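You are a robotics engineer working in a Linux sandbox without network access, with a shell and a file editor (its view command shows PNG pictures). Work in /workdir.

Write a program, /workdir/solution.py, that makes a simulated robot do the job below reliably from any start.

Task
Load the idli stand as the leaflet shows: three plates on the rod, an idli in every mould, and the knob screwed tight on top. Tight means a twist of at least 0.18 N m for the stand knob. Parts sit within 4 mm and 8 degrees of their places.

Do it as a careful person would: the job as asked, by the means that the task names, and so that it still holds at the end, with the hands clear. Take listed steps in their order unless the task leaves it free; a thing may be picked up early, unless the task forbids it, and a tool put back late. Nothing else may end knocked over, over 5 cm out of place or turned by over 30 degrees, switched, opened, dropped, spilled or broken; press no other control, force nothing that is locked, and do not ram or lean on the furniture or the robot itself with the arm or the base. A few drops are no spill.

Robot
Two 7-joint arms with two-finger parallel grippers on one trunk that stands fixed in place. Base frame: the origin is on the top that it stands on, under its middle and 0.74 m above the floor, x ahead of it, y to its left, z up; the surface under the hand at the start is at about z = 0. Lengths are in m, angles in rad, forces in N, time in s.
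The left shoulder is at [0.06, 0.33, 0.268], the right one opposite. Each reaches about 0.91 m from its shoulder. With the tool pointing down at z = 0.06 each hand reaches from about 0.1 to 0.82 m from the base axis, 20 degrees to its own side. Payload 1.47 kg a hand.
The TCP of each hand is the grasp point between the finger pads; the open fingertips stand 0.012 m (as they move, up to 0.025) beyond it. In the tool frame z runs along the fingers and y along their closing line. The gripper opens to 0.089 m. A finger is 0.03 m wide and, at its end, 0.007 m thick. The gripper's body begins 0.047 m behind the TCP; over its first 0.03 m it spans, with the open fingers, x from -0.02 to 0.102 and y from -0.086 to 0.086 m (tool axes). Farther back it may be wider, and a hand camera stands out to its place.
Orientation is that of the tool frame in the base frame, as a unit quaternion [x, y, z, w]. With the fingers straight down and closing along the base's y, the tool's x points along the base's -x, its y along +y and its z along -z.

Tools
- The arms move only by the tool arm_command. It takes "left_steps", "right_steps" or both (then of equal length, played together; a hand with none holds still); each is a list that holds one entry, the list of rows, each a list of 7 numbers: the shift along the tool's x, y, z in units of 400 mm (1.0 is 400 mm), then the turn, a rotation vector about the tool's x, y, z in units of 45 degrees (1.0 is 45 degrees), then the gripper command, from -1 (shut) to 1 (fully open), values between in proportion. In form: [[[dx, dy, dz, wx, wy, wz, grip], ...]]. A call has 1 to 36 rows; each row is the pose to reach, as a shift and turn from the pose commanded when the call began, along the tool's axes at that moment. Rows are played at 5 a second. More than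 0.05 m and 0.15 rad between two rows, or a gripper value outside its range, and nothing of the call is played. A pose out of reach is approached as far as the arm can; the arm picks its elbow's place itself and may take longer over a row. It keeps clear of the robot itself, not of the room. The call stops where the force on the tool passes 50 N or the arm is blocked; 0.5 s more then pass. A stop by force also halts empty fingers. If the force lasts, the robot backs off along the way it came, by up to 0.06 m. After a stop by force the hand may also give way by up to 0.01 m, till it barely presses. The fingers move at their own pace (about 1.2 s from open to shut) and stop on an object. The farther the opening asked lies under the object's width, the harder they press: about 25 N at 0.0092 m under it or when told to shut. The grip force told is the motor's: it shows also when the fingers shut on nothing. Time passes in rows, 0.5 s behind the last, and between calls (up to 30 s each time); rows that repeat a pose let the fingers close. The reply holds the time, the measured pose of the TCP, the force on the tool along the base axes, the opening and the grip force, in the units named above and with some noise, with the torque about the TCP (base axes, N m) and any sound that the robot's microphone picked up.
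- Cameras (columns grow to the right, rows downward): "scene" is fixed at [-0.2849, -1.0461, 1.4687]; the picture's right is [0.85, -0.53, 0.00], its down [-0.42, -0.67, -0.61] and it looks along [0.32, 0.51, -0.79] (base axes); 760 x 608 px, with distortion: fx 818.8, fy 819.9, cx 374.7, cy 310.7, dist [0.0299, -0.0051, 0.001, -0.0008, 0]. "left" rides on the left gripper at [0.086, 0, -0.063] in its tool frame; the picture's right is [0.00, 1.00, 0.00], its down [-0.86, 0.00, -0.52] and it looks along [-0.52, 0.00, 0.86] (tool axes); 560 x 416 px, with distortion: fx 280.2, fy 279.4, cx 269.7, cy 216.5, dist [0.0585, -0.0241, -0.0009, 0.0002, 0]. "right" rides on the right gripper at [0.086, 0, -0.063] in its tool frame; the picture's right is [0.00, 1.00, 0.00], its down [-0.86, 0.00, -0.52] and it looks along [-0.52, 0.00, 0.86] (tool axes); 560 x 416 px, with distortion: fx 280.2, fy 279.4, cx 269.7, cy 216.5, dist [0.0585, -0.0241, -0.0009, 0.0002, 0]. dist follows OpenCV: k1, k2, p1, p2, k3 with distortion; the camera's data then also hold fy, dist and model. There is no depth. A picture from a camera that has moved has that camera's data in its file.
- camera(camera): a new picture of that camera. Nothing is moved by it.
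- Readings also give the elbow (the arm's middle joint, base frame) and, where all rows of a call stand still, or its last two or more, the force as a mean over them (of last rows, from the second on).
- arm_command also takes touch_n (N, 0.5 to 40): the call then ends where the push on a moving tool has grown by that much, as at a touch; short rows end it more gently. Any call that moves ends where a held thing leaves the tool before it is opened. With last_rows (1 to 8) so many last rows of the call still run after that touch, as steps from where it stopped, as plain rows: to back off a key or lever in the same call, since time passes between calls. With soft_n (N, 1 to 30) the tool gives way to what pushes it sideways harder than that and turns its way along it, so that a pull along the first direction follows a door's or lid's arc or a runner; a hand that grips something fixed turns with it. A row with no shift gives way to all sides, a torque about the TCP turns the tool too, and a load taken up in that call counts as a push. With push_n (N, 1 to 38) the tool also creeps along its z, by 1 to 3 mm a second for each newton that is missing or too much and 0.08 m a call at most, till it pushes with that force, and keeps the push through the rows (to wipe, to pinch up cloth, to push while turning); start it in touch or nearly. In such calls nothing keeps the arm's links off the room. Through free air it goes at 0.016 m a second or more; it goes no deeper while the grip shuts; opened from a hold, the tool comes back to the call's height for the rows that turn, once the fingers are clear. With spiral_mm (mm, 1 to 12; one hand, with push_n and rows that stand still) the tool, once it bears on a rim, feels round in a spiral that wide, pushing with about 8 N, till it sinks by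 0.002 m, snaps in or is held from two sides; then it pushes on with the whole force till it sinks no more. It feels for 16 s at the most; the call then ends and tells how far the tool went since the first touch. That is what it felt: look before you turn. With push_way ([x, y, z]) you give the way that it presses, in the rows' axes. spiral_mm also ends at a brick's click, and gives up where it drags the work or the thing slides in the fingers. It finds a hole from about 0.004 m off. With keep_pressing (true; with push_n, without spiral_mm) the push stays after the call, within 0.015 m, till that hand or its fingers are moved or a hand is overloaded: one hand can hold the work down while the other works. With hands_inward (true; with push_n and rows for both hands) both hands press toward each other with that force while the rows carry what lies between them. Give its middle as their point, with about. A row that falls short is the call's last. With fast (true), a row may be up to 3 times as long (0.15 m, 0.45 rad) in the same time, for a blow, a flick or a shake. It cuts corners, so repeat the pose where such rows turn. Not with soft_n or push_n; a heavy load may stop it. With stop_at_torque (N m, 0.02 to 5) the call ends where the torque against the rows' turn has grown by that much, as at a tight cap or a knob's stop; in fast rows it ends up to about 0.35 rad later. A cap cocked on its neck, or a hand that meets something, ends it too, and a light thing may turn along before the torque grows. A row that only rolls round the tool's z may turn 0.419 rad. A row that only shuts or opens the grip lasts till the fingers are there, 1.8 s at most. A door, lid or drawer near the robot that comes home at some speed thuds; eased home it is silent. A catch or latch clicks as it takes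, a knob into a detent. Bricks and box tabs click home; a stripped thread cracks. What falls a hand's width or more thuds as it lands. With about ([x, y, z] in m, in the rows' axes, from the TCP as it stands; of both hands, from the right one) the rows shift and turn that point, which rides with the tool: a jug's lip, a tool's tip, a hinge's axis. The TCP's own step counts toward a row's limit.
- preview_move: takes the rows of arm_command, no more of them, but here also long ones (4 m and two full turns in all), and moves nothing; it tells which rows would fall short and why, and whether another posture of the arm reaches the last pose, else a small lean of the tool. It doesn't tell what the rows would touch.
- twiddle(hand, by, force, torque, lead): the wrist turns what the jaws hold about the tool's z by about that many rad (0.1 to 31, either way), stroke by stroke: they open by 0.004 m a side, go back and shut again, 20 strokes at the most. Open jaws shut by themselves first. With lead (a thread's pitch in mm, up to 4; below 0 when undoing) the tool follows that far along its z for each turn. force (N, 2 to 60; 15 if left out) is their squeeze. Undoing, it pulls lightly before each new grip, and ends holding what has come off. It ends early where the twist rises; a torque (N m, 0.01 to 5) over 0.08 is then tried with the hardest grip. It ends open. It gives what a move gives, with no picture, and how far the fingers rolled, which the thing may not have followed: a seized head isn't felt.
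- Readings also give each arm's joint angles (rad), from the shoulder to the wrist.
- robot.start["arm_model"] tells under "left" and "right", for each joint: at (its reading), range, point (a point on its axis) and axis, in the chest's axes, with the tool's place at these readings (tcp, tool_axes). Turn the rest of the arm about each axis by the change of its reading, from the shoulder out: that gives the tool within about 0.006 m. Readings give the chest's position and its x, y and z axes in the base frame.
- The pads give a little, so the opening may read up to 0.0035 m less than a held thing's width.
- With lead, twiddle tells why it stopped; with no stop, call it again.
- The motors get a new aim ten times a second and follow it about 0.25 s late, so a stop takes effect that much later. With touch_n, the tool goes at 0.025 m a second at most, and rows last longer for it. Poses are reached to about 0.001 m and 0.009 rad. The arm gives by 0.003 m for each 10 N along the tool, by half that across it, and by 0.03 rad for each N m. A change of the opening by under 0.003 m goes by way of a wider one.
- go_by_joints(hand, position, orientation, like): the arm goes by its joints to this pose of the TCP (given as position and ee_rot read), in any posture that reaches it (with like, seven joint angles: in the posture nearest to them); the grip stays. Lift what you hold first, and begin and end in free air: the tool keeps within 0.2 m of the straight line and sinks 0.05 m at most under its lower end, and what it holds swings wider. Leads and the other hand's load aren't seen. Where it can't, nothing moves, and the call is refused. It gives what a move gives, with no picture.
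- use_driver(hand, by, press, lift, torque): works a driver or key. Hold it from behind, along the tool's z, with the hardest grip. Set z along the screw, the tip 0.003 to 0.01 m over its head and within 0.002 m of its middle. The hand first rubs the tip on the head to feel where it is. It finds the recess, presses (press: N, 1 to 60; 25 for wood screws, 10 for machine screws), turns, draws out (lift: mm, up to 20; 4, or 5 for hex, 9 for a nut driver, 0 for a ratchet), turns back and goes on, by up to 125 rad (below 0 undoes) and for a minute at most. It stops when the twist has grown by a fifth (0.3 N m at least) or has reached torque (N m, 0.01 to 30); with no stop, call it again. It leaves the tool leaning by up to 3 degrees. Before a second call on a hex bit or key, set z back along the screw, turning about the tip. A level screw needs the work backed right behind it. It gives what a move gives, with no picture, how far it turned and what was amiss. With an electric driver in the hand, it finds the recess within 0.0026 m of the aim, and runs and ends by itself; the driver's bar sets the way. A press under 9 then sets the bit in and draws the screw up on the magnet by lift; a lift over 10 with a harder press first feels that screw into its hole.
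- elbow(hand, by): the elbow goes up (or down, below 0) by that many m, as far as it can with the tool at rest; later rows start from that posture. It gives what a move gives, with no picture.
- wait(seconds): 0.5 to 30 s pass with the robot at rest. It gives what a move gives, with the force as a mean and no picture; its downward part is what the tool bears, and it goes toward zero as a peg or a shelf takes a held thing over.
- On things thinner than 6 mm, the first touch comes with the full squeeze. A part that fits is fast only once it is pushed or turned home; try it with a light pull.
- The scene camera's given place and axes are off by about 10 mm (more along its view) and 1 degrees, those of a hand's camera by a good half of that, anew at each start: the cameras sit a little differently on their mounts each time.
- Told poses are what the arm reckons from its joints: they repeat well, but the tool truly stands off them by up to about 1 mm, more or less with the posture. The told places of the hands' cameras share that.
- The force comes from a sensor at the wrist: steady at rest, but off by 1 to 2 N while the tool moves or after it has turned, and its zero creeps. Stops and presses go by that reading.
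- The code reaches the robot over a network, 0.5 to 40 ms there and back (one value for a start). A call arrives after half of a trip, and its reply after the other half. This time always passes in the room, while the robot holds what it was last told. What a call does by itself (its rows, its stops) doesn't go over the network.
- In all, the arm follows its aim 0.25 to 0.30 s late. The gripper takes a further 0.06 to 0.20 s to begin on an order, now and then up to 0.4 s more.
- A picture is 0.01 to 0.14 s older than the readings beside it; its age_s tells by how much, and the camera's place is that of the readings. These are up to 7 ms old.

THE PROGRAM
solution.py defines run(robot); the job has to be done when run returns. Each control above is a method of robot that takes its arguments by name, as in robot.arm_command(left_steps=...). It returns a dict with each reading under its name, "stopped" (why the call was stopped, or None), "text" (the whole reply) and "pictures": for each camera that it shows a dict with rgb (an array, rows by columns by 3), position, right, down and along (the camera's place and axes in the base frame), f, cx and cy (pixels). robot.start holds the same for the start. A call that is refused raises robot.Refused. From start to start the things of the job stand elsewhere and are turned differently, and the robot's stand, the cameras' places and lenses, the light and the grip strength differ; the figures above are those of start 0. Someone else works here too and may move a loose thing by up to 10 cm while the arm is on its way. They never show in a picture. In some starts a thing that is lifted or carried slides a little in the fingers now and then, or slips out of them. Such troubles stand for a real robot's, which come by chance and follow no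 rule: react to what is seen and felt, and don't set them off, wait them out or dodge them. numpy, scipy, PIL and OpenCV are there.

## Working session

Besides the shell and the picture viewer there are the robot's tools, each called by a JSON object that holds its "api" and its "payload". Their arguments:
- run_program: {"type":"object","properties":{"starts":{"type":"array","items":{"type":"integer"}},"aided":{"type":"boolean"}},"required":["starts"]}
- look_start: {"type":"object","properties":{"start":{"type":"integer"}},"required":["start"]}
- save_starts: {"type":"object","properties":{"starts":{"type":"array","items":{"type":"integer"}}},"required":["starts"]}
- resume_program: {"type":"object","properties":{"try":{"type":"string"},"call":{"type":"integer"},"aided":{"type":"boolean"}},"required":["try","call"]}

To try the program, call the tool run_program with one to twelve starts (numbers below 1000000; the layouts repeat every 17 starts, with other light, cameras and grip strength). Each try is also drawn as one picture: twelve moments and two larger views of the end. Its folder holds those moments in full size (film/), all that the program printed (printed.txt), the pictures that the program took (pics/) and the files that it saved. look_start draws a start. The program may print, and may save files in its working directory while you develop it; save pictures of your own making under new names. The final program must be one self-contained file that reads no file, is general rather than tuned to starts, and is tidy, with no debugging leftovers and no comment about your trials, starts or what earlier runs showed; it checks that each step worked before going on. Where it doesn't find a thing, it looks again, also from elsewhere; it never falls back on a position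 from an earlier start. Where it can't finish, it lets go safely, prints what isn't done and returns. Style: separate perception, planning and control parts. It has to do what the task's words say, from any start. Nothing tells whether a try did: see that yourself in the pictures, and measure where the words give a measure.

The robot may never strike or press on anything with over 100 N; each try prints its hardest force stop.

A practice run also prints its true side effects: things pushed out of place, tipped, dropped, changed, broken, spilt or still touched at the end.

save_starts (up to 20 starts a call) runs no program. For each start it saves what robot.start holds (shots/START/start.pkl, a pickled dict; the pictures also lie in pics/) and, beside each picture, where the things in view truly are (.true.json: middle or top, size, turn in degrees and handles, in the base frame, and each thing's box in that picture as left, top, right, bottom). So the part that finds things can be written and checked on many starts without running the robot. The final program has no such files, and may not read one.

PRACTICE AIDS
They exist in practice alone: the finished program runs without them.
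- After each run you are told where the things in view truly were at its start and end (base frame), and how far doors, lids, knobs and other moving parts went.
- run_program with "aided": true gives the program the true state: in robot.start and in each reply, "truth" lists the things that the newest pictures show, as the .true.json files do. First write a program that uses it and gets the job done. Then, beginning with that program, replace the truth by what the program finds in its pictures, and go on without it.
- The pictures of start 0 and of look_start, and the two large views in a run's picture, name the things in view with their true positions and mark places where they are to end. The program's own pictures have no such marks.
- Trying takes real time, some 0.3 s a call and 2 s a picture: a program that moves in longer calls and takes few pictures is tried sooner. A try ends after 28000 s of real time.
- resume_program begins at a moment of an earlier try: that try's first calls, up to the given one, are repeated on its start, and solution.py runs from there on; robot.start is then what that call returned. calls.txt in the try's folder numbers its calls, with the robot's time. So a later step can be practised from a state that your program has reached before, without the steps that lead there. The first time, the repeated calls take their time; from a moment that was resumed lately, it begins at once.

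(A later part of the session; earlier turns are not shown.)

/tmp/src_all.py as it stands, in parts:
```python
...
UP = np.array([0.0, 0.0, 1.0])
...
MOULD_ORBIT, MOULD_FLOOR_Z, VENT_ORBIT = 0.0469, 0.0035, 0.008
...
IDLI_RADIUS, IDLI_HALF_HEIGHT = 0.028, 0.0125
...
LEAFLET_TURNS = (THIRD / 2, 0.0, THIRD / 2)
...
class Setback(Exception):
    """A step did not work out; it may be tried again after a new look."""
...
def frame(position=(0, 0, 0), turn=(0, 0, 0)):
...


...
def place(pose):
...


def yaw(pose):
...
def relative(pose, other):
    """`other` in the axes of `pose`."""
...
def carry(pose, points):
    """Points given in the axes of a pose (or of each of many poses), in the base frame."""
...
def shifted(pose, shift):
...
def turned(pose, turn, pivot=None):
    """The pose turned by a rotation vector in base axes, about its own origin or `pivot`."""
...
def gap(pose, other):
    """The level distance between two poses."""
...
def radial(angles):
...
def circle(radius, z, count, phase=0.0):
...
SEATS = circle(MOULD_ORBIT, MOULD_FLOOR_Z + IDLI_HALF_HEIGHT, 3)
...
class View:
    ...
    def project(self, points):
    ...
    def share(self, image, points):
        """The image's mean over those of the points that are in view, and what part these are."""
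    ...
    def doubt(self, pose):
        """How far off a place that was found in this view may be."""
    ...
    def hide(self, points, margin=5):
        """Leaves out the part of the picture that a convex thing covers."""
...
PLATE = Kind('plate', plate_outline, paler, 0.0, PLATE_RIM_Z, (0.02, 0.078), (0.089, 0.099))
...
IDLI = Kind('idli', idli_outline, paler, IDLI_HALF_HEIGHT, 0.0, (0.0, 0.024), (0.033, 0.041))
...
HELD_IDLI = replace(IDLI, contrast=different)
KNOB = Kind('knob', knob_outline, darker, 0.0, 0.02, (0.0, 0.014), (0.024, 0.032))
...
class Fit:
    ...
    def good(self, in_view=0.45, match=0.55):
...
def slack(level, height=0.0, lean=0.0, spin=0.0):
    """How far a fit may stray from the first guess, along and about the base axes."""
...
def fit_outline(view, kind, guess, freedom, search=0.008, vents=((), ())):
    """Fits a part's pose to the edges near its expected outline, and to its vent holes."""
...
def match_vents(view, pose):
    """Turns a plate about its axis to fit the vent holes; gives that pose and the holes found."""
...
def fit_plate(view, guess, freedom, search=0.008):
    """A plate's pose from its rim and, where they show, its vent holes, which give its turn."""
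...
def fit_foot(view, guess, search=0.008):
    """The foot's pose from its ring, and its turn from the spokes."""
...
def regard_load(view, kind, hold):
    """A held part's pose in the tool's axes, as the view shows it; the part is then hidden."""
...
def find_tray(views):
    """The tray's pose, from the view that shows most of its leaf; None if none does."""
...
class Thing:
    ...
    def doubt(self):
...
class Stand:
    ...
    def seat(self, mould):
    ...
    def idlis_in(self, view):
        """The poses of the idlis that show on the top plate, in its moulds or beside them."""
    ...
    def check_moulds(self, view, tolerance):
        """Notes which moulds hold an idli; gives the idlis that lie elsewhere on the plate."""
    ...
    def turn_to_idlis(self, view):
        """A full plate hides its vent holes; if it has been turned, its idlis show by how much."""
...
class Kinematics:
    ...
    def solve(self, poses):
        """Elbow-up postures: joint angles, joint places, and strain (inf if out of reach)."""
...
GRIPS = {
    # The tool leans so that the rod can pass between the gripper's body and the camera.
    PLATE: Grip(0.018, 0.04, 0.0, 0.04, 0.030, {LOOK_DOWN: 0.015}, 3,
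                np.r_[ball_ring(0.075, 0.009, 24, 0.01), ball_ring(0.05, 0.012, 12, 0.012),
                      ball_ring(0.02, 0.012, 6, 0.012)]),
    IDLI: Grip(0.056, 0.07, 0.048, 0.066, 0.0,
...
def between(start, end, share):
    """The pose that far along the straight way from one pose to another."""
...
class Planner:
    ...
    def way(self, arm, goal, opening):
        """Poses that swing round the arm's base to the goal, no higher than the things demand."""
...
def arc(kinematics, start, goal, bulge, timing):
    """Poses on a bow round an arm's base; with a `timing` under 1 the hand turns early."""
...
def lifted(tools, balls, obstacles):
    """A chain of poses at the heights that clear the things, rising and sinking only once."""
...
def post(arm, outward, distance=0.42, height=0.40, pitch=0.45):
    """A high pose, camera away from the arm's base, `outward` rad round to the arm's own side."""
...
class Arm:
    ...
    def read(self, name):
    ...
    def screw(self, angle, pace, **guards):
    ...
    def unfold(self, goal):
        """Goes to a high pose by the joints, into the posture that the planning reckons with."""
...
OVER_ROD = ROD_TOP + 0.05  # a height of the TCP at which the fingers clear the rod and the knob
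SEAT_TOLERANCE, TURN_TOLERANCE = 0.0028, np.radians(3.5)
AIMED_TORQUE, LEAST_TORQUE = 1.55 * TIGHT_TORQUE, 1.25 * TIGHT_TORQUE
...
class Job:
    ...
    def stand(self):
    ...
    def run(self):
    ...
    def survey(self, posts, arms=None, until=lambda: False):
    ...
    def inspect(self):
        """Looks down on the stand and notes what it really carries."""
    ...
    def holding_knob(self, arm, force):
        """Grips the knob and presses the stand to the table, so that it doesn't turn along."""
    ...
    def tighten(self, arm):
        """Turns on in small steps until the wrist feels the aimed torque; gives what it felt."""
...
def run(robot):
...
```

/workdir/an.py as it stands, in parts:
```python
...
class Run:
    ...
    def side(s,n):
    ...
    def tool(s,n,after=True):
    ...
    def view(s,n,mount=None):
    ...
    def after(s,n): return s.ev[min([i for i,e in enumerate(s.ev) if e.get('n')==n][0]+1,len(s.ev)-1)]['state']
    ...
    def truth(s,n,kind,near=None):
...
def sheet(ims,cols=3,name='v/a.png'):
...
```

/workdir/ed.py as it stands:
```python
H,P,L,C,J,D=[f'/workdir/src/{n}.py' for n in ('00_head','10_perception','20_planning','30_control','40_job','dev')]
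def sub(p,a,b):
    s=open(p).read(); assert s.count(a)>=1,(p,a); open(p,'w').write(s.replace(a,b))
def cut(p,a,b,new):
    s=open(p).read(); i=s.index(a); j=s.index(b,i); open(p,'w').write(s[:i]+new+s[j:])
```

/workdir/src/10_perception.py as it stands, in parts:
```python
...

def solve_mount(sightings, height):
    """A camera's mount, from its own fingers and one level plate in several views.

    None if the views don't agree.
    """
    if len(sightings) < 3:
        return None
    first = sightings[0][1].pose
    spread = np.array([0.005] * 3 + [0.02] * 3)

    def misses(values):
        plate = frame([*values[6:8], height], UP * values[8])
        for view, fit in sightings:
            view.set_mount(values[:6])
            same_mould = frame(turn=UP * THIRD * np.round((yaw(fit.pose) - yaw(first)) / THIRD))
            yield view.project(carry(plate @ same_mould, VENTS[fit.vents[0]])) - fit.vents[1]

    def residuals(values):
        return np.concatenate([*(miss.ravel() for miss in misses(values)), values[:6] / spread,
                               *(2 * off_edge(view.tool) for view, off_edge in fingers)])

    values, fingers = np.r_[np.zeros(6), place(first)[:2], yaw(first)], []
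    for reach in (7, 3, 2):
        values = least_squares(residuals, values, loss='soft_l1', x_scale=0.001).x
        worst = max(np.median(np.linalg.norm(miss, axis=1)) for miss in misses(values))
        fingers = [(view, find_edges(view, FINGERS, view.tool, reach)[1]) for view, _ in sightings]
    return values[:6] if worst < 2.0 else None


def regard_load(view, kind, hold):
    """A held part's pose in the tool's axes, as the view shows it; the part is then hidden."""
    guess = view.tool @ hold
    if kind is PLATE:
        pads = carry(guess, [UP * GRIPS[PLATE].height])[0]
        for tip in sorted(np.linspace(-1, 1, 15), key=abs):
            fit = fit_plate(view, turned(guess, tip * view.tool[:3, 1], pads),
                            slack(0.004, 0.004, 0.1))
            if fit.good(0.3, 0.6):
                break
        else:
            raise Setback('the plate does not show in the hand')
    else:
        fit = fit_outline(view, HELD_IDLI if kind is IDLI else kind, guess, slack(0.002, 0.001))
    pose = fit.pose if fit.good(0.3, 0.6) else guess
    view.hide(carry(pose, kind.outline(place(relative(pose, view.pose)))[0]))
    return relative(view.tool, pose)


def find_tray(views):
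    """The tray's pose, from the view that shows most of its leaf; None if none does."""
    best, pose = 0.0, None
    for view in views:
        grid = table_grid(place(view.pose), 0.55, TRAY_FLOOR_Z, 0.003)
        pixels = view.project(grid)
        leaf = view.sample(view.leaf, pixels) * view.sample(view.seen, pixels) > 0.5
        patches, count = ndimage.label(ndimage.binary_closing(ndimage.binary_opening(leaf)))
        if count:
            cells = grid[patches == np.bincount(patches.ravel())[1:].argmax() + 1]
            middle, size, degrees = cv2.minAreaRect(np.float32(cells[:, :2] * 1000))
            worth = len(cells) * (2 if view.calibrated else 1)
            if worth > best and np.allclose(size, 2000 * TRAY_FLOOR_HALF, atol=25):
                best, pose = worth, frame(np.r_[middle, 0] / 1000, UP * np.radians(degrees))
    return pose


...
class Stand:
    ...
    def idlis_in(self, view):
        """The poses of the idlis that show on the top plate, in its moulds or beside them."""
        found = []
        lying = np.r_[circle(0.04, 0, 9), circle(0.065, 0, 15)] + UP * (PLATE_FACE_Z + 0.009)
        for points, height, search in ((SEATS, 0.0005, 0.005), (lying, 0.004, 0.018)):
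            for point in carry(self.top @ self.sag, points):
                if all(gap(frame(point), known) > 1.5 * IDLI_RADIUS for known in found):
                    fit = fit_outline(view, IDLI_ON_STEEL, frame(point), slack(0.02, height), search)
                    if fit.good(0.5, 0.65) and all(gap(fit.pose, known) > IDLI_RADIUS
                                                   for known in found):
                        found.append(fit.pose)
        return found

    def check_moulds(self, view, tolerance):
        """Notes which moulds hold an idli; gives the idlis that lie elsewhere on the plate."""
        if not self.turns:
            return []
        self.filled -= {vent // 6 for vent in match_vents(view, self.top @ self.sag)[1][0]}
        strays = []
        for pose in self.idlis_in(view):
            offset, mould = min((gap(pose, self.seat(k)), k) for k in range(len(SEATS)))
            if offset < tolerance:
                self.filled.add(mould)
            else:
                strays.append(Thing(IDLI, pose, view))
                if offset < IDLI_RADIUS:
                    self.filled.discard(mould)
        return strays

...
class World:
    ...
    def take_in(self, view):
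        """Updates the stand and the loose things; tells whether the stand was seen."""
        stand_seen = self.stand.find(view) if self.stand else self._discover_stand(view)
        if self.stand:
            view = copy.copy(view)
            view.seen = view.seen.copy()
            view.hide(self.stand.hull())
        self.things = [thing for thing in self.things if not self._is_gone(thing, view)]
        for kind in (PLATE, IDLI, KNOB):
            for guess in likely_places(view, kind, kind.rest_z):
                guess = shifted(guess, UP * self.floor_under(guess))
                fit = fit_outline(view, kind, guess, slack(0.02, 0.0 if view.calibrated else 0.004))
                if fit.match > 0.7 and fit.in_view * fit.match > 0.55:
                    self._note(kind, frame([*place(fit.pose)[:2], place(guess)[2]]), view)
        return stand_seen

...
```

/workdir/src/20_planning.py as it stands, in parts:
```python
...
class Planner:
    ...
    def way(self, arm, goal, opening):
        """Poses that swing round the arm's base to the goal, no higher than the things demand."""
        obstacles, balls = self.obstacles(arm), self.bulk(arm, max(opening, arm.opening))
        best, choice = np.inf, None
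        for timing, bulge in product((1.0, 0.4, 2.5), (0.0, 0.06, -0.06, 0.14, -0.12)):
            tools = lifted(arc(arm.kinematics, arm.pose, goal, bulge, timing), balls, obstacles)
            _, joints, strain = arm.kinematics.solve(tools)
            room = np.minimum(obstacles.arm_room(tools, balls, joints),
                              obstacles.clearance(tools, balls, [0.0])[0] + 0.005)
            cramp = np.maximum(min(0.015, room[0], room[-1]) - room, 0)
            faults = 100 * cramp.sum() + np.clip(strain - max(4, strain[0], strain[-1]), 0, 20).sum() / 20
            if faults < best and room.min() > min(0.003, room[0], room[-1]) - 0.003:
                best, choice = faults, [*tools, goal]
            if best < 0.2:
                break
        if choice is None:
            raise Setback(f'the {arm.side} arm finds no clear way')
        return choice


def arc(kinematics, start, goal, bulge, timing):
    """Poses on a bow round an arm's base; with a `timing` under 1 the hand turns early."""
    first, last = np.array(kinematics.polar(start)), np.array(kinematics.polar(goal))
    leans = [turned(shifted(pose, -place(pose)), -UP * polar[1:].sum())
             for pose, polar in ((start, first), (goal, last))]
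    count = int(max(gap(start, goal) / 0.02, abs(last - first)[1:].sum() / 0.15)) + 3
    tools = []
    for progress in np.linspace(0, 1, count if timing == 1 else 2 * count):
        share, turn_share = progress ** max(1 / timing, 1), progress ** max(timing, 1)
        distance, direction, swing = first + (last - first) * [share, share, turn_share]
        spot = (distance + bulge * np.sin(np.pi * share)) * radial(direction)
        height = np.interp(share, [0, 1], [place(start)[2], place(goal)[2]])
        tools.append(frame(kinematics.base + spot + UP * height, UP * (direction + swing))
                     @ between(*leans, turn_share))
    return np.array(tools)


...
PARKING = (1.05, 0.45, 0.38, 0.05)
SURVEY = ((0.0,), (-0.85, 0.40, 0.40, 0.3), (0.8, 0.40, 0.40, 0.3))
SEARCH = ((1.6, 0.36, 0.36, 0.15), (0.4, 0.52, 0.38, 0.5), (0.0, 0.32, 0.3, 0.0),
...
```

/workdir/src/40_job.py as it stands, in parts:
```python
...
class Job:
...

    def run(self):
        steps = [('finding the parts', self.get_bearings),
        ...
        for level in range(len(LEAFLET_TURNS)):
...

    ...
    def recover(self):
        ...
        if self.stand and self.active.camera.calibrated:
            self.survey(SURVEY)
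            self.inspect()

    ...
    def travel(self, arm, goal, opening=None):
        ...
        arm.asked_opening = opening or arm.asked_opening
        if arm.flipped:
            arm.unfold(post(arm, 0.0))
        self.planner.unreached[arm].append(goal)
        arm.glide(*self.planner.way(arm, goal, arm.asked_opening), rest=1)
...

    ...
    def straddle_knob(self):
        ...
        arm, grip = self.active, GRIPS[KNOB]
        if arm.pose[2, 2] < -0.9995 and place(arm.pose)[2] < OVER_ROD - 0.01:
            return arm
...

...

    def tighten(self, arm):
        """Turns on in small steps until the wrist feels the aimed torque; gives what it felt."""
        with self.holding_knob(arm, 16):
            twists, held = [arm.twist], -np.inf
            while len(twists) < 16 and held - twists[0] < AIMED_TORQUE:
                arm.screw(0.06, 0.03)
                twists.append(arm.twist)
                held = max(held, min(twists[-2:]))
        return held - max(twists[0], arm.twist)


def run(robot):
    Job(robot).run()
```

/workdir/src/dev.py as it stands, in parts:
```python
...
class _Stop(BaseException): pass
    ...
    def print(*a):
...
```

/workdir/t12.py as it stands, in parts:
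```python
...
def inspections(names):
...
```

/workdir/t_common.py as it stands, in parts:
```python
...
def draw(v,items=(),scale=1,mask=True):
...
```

```bash
cd /workdir && cat > /tmp/a.py <<'E'
from t12 import *
T=[];F=[]
for name,n,R,v,st in inspections([f'018_start{s}' for s in (104,107,110,111,112,113,114,115)]+['016_start109']):
    s=np.log(v.smooth+8); cream=np.float32(s[...,1]-s[...,2])
    for m in range(3):
        t=R.truth(n,'idli',place(st.seat(m))); full=t and np.linalg.norm(t['centre']-place(st.seat(m)))<.01
        a=v.share(cream,carry(st.seat(m),np.r_[circle(.012,0,12),circle(.022,0,24)]))[0]; b=v.share(cream,carry(st.seat(m),circle(.034,0,36)))[0]
        (T if full else F).append(a-b)
print(len(T),np.percentile(T,[0,2,50])*100,len(F),np.percentile(F,[50,98,100])*100)
S={}
for name in [f'018_start{s}' for s in (104,107,110,111,112,115)]:
    R=Run(name)
    for n in R.cams:
        if R.calls[n]['state']['stand'] and 'look' in R.calls[n]['stack'] and n>45:
            v=R.view(n); st=R.stand(n); ld=R.calls[n]['state']['loads'].get(R.side(n))
            try:
                if ld: regard_load(v,globals()[ld[0].upper()],ld[1])
            except Setback: continue
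            f=fit_plate(v,st.top,slack(.02,v.doubt(st.top),.02),.012) if st.turns else fit_foot(v,st.top,.012)
            t=R.truth(n,'foot',place(st.pose)) or R.truth(n,'plate',place(st.pose))
            if t and v.calibrated and f.good(.3,.6): S.setdefault('look_at_stand' in R.calls[n]['stack'],[]).append((f.in_view,f.match,gap(f.pose,frame(t['centre']))*1e3,int(name[-3:]),n))
for k,v in S.items():
    v=np.array(v); print(k,len(v),np.percentile(v[:,0]*v[:,1],[0,5,50])); print(v[v[:,2]>3])
E
python3 -c "import sys; sys.path.insert(0,'.'); exec(open('/tmp/a.py').read())"
```

```text
184 [4.19 4.32 7.06] 158 [-0.17  3.06  3.87]
True 79 [0.42 0.51 0.73]
[]
False 68 [0.27 0.33 0.62]
[[  0.33   0.81   3.74 104.   173.  ]
 [  0.39   1.     3.81 111.    78.  ]
 [  0.42   0.97   4.52 111.   238.  ]
 [  0.49   0.83   3.65 111.   416.  ]
 [  0.47   0.98   3.54 112.    75.  ]
 [  0.48   0.98   4.37 112.   265.  ]
 [  0.62   0.98   3.27 112.   272.  ]
 [  0.65   0.98   3.53 112.   281.  ]
 [  0.48   1.     3.97 112.   288.  ]
 [  0.51   1.     3.76 112.   296.  ]
 [  0.6    0.93   3.56 112.   303.  ]
 [  0.59   0.98   3.3  112.   312.  ]
 [  0.53   1.     3.56 112.   319.  ]
 [  0.51   1.     4.39 112.   327.  ]]
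```

```bash
cd /workdir && cat > t17.py <<'E'
"""phantom / wrong things in the world model"""
from an import *
for name in sys.argv[1:]:
    R=Run(name); seen=set(); o=[]
    for n in R.cams:
        for k,p,d in R.after(n)['things']:
            key=(k,tuple(place(p)))
            if key in seen: continue
            seen.add(key); c=place(p)+UP*{'plate':.019,'idli':0,'knob':.015}[k]
            T=[t for m in range(max(n-40,1),min(n+2,R.N)) for t in R.truth(m,k)]; e=min([np.linalg.norm(t['centre']-c) for t in T]+[1])
            if e>1.5*d+.003:
                last=max(m for m in range(n,R.N) if any((kk,tuple(place(pp)))==key for kk,pp,_ in R.calls[m+1]['state']['things']))
                o.append(f'{n}-{last}:{k}({c[0]:.2f},{c[1]:.2f})e{e*1e3:.0f}d{d*1e3:.0f}')
    print(name,' '.join(o))
E
python3 t17.py 018_start{104,107,110,111,112,113,114,115} 016_start{103,106,109}; python3 -c "
from an import *
R=Run('018_start111'); s=R.after(146); print([(k,place(p)*1e3//1) for k,p,d in s['things'] if k=='plate'],place(s['stand'][0])*1e3,place(R.stand(146).pose)*1e3, R.truth(146,'plate'))"
```

```text
018_start104 38-124:knob(0.12,0.35)e385d3 225-435:knob(0.12,0.35)e385d3
018_start107 
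018_start110 21-393:knob(0.12,0.35)e381d25 40-393:knob(0.10,0.38)e410d3
018_start111 412-568:knob(0.12,-0.30)e337d3 457-568:knob(0.12,0.35)e509d3
018_start112 27-341:knob(0.20,-0.08)e88d24 316-341:knob(0.12,0.31)e324d3
018_start113 
018_start114 73-85:knob(0.15,-0.44)e531d23
018_start115 20-104:knob(0.11,0.34)e226d26 105-418:knob(0.11,0.35)e230d3
016_start103 83-419:knob(0.12,0.35)e679d3
016_start106 
016_start109 
[('plate', array([497., 179.,   0.])), ('plate', array([283., 193.,   0.]))] [244.38   5.51   0.  ] [245.82   6.35   0.  ] [{'name': 'idli plate', 'centre': [0.284, 0.193, 0.019], 'size': [0.166, 0.166, 0.038], 'yaw': -93.0, 'tilt': 0, 'foot_top_z': [0.0, 0.038]}, {'name': 'idli plate', 'centre': [0.498, 0.18, 0.019], 'size': [0.166, 0.166, 0.038], 'yaw': -50.0, 'tilt': 0, 'foot_top_z': [0.0, 0.038]}, {'name': 'idli plate', 'centre': [0.245, 0.006, 0.039], 'size': [0.166, 0.166, 0.038], 'yaw': 144.0, 'tilt': 0, 'foot_top_z': [0.02, 0.058]}]
```

```bash
cd /workdir && cat > /tmp/a.py <<'E'
from an import *
T=[];F=[];ims=[]
for name in [f'018_start{s}' for s in (104,107,110,111,112,113,114,115)]+[f'016_start{s}' for s in (102,103,106,109)]:
    R=Run(name); seen=set()
    for n in R.cams:
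        for k,p,d in R.after(n)['things']:
            key=(k,tuple(place(p)))
            if key in seen or k!='knob': continue
            seen.add(key); v=R.view(n); t=R.truth(n,'knob'); ok=t and gap(p,frame(t[0]['centre']))<.03
            pts=KNOB.outline(place(relative(p,v.pose)))[0]; c=pts.mean(0); inner=np.concatenate([c+(pts-c)*s for s in (.3,.6,.85)])
            pale=v.share(v.pale,carry(p,inner))[0]; f=fit_outline(v,KNOB,p,slack(.02),0)
            (T if ok else F).append((pale,f.match,f.in_view))
            if not ok or pale>.55:
                u=np.int32(v.project(place(p)+UP*.015)); im=cv2.copyMakeBorder(draw(v,[(KNOB,p)],mask=False),40,40,40,40,0)[u[1]:u[1]+80,u[0]:u[0]+80]; im=cv2.resize(im,(160,160)); cv2.putText(im,f'{ok and 1 or 0} {pale:.2f}',(2,12),0,.45,(255,255,0)); ims.append(im)
print(len(T),np.percentile(T,[0,5,50,90,95,100],axis=0).T); print(np.array(F).T); sheet(ims[:24],8)
E
python3 -c "import sys; sys.path.insert(0,'.'); exec(open('/tmp/a.py').read())"
```

```text
182 [[0.   0.   0.   0.42 0.56 0.69]
 [0.25 0.83 1.   1.   1.   1.  ]
 [0.56 0.8  1.   1.   1.   1.  ]]
[[0.92 0.9  0.88 0.81 0.93 0.91 0.8  0.81 0.79 0.9  0.9  0.84]
 [0.67 0.64 0.66 0.81 0.78 0.77 0.72 0.69 0.76 0.69 0.67 0.7 ]
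 [1.   1.   1.   1.   1.   1.   0.83 1.   0.8  1.   1.   1.  ]]
```

View /workdir/v/a.png

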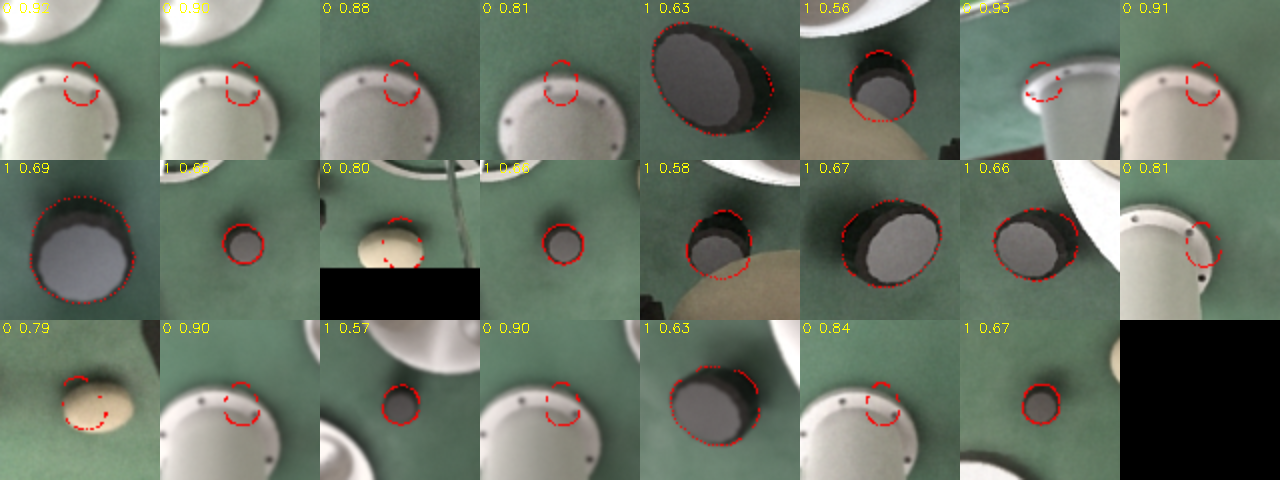

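```bash
cd /workdir && cat > /tmp/e.py <<'E'
from ed import *
sub(P,'''                if fit.match > 0.7 and fit.in_view * fit.match > 0.55:
''','''                if (fit.match > 0.7 and fit.in_view * fit.match > 0.55
                        and (kind is not KNOB or has_dark_rim(view, fit.pose))):
''')
sub(P,'''def solve_mount(''','''def has_dark_rim(view, pose):
    """The knob's top may shine, but it is black all round."""
    outline = KNOB.outline(place(relative(pose, view.pose)))[0]
    return view.share(view.pale, carry(pose, 0.88 * outline + 0.12 * outline.mean(axis=0)))[0] < 0.45


def solve_mount(''')
cut(P,'def regard_load(','def find_tray(','''def regard_load(view, kind, hold):
    """A held part's pose in the tool's axes, as the view shows it; the part is then hidden."""
    guess = view.tool @ hold
    if kind is PLATE:
        pads = carry(guess, [UP * GRIPS[PLATE].height])[0]
        fits = (fit_plate(view, turned(guess, tip * view.tool[:3, 1], pads), slack(0.004, 0.004, 0.1))
                for tip in sorted(np.linspace(-1, 1, 15), key=abs))
        pose = next((fit.pose for fit in fits if fit.good(0.3, 0.6)), None)
        if pose is None:
            raise Setback('the plate does not show in the hand')
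    else:
        fits = (fit_outline(view, HELD_IDLI if kind is IDLI else kind, guess, slack(0.002, 0.002),
                            search) for search in (0, 0.004, 0.01))
        pose = next((fit.pose for fit in fits if fit.good(0.3, 0.65)
                     and abs(relative(view.tool, fit.pose)[1, 3]) < 0.0015), guess)
        pose = shifted(pose, -relative(view.tool, pose)[1, 3] * view.tool[:3, 1])
    view.hide(carry(pose, kind.outline(place(relative(pose, view.pose)))[0]))
    return relative(view.tool, pose)


''')
sub(P,'''        self.filled -= {vent // 6 for vent in match_vents(view, self.top @ self.sag)[1][0]}
''','''        empty = {vent // 6 for vent in match_vents(view, self.top @ self.sag)[1][0]}
        self.filled -= empty
''')
sub(P,'''            if offset < tolerance:
                self.filled.add(mould)
''','''            if mould in empty and offset < IDLI_RADIUS - VENT_ORBIT:
                continue
            if offset < tolerance:
                self.filled.add(mould)
''')
sub(P,'''                    if fit.good(0.5, 0.65) and all(gap(fit.pose, known) > IDLI_RADIUS
                                                   for known in found):
''','''                    if (fit.good(0.5, 0.7) and abs(place(fit.pose)[2] - point[2]) < 0.007
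                            and all(gap(fit.pose, known) > IDLI_RADIUS for known in found)):
''')
sub(L,'''        for timing, bulge in product((1.0, 0.4, 2.5), (0.0, 0.06, -0.06, 0.14, -0.12)):
            tools = lifted(arc(arm.kinematics, arm.pose, goal, bulge, timing), balls, obstacles)
            _, joints, strain = arm.kinematics.solve(tools)
''','''        for shape in product((1.0, 0.4, 2.5), (0.0, 0.06, -0.06, 0.14, -0.12), (0.0, 0.5)):
            tools = lifted(arc(arm.kinematics, arm.pose, goal, *shape), balls, obstacles)
            _, joints, strain = arm.kinematics.solve(tools)
            strain = np.minimum(strain, 25)
''')
sub(L,'''np.clip(strain - max(4, strain[0], strain[-1]), 0, 20).sum() / 20''','''np.maximum(strain - max(3, *strain[[0, -1]]), 0).sum() / 20''')
sub(L,'''def arc(kinematics, start, goal, bulge, timing):
    """Poses on a bow round an arm's base; with a `timing` under 1 the hand turns early."""''','''def arc(kinematics, start, goal, timing, bulge, dip):
    """Poses on a bow round an arm's base.

    With a `timing` under 1 the hand turns early; by `dip` its wrist bends further on the way.
    """''')
sub(L,'''        tools.append(frame(kinematics.base + spot + UP * height, UP * (direction + swing))
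                     @ between(*leans, turn_share))
''','''        tool = frame(kinematics.base + spot + UP * height, UP * (direction + swing))
        tools.append(turned(tool @ between(*leans, turn_share),
                            dip * np.sin(np.pi * turn_share) * radial(direction + np.pi / 2)))
''')
sub(J,'''        if arm.flipped:
            arm.unfold(post(arm, 0.0))
''','''        if not arm.load and arm.flipped:
            with suppress(Setback):
                arm.unfold(post(arm, *STRAIGHT_WRIST))
''')
sub(L,'''SURVEY = (''','''STRAIGHT_WRIST = (0.0, 0.45, 0.45, 1.0)
SURVEY = (''')
sub(J,'''            self.survey(SURVEY)
            self.inspect()''','''            self.world.things = []
            self.survey(SURVEY)
            self.inspect()''')
sub(J,'''        if arm.pose[2, 2] < -0.9995 and place(arm.pose)[2] < OVER_ROD - 0.01:''','''        if arm.pose[2, 2] < -0.9995 and place(arm.pose)[2] < OVER_ROD - 0.01 and not arm.flipped:''')
E
PYTHONPATH=. python3 /tmp/e.py; cat > t18.py <<'E'
from t12 import *
k=0
for name,n,R,v,st in inspections(sys.argv[1:]):
    st.filled=set(R.stand(n).filled) if len(R.stand(n).turns)==len(st.turns) else set(); y=yaw(st.pose); st.turn_to_idlis(v); c=len(st.idlis_in(v)); s=st.check_moulds(v,SEAT_TOLERANCE); k+=1
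    idl=[t for t in R.truth(n,'idli') if abs(t['centre'][2]-place(st.seat(0))[2])<.015 and gap(frame(t['centre']),st.pose)<.09]
    if s or len(idl)!=len(st.filled) or y!=yaw(st.pose) or c!=len(idl): print(name,n,st.filled,c,len(idl),[min(gap(x.pose,st.seat(m)) for m in range(3)) for x in s],np.degrees(yaw(st.pose)-y))
print(k)
E
python3 t18.py 018_start{104,107,110,111} > /tmp/p1.txt & python3 t18.py 018_start{112,113,114,115}; wait; cat /tmp/p1.txt
cat > t19.py <<'E'
from an import *
for name in sys.argv[1:]:
    R=Run(name); o=[]
    for n,e in R.calls.items():
        if 'tighten' in e['stack'] and e['fn']=='arm_command':
            h=R.side(n); r=e['reply']; k=R.truth(n,'knob'); p=R.truth(n,'plate',np.array([.3,0,.2]))
            o.append(f"{r[h+'_moment'][2]*100:.0f}/{r[h+'_contact_force'][2]:.0f}"+(f"/{(k[0]['yaw']-p['yaw'])%360:.0f}" if k and p else ''))
    print(name,' '.join(o))
E
python3 t19.py 018_start{104,107,110,111,114,115}
```

```text
46
018_start104 297 {0} 2 2 [0.002930688252793879] 0.0
018_start111 133 {1, 2} 3 3 [0.003020669325494514] 0.0
56
018_start104 4/0/355 2/14/355 12/14/352 9/13/348 11/14/345 14/14/343 16/14/340 18/14/337 20/13/334 23/13/331 18/13/328 25/13/326 34/13/323 32/10/321 7/2/320 1/-0/321
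018_start107 4/1/288 -1/16/288 13/15/285 13/15/282 13/15/279 18/15/276 18/15/272 21/15/269 26/15/266 30/14/262 28/13/259 2/2/260 1/-1/260
018_start110 4/1/68 -2/13/68 13/13/65 17/13/63 18/13/60 21/12/56 25/12/53 26/12/51 27/12/47 1/2/47 0/-0/47
018_start111 5/0/264 3/15/264 11/15/261 13/15/258 15/15/255 15/15/251 20/15/249 24/15/245 24/15/243 26/14/240 32/13/237 36/13/236 -1/1/235 1/0/235
018_start114 0/0/78 0/15/78 9/14/76 14/14/73 17/14/70 21/14/67 24/14/63 28/13/60 24/14/57 32/13/54 33/13/51 12/2/51 0/0/51
018_start115 5/0/196 2/15/196 7/14/192 6/14/189 6/14/186 8/14/182 10/14/179 12/14/176 12/13/172 12/13/169 18/13/166 18/13/163 11/12/160 21/13/157 23/13/154 26/11/151 28/11/149 14/3/149 3/-0/150
```

```bash
cd /workdir && cat > /tmp/e.py <<'E'
from ed import *
cut(J,'    def tighten(','def run(','''    def tighten(self, arm):
        """Turns on in small steps while the torque grows, up to the aimed one; gives what it felt."""
        with self.holding_knob(arm, 16):
            twists, held = [arm.twist], [-np.inf]
            while (max(held) - twists[0] < AIMED_TORQUE and len(held) - np.argmax(held) < 8
                   and len(held) < 28):
                arm.screw(0.06, 0.03)
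                twists.append(arm.twist)
                held.append(min(twists[-2:]))
        return max(held) - max(twists[0], arm.twist)


''')
E
PYTHONPATH=. python3 /tmp/e.py; cat > chk.py <<'E'
"""idli offsets/tilts (truth at each inspection of a full plate), feel tries, plate turns"""
from an import *
for name in sys.argv[1:]:
    R=Run(name); o={}; 
    for n in R.cams:
        if R.calls[n]['stack'][-2]=='inspect' and n<R.N and len(R.stand(n+1).filled)==3:
            st=R.stand(n+1); P=R.truth(n,'plate',place(st.top)+UP*.019); seats=carry(frame(np.array(P['centre'])-UP*.019,UP*np.radians(P['yaw']+30)),SEATS)
            T=[R.truth(n,'idli',s) for s in seats]; o[len(st.turns)]=' '.join(f"{np.linalg.norm(t['centre']-s)*1e3:.1f}/{t['tilt']}" for t,s in zip(T,seats))
    feel=[sum(1 for e in R.calls.values() if 'feel_for_rod' in e['stack'] and 'lower' in e['stack'] and k in e['stack']) for k in('add_plate','add_knob')]
    print(name,' | '.join(o.values()),'feel',feel,'turns',np.degrees(np.array(R.stand(R.N).turns)-LEAFLET_TURNS[:len(R.stand(R.N).turns)]),'cpu',round(sum(e['cpu'] for e in R.ev)),round(max(e['cpu'] for e in R.ev),1))
E
python3 chk.py 018_start{104,107,110,111,112,113,114,115}; (python3 t_plan.py 0 1 2 3 4 5 6 7 8 > /tmp/p1.txt 2>&1 & python3 t_plan.py 9 10 11 12 13 14 15 16 > /tmp/p2.txt 2>&1; wait; cat /tmp/p1.txt /tmp/p2.txt | grep -oE "^[0-9]+ [0-9]+s|[^ ]*(![0-9]|J[0-9])[^ ]*|SETBACK.*|Error.*" | tr '\n' ' '); python3 build.py dev
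```

```text
018_start104 0.7/0 0.2/0 1.0/2 | 0.4/1 1.2/1 1.2/2 | 2.6/3 1.5/3 2.3/3 feel [3, 1] turns [0.16 0.09 0.3 ] cpu 73 2.7
018_start107 1.5/2 1.1/2 0.8/2 | 1.6/3 1.5/1 0.8/2 | 0.3/1 1.3/2 0.2/2 feel [3, 1] turns [0.07 0.28 0.02] cpu 56 2.7
018_start110 0.8/1 0.7/1 0.9/1 | 1.0/2 1.5/2 1.5/3 | 0.6/1 0.1/0 0.7/2 feel [6, 1] turns [-0.14 -0.12 -0.02] cpu 60 2.5
018_start111 0.4/1 0.8/3 2.6/4 | 0.9/2 0.9/2 0.5/1 | 1.4/3 1.8/2 1.6/2 feel [9, 1] turns [ 0.02  0.   -0.41] cpu 108 2.8
018_start112 0.9/2 0.4/1 0.4/0 | 2.8/3 0.5/1 1.7/3 feel [3, 0] turns [0.17 0.27 0.05] cpu 89 2.9
018_start113 0.9/1 0.6/1 0.6/1 feel [1, 0] turns [-0.14] cpu 62 2.7
018_start114 1.3/1 0.8/1 1.2/1 | 1.1/1 1.2/1 0.5/1 | 0.6/0 0.9/2 1.4/1 feel [3, 1] turns [ 0.09 -0.   -0.03] cpu 58 3.2
018_start115 1.2/1 0.2/1 1.6/2 | 0.9/2 1.6/3 1.2/2 | 1.4/1 1.1/2 0.8/2 feel [6, 1] turns [ 0.3  -0.34  0.13] cpu 68 2.7
0 16s 1 19s 2 19s 3 20s 4 24s 5 24s 6 15s 7 11s 8 12s 9 18s 10 20s 11 18s 12 15s 13 29s 14 28s m68>r33s130c0.3J0.6) 15 27s 16 21s 2020 lines
```

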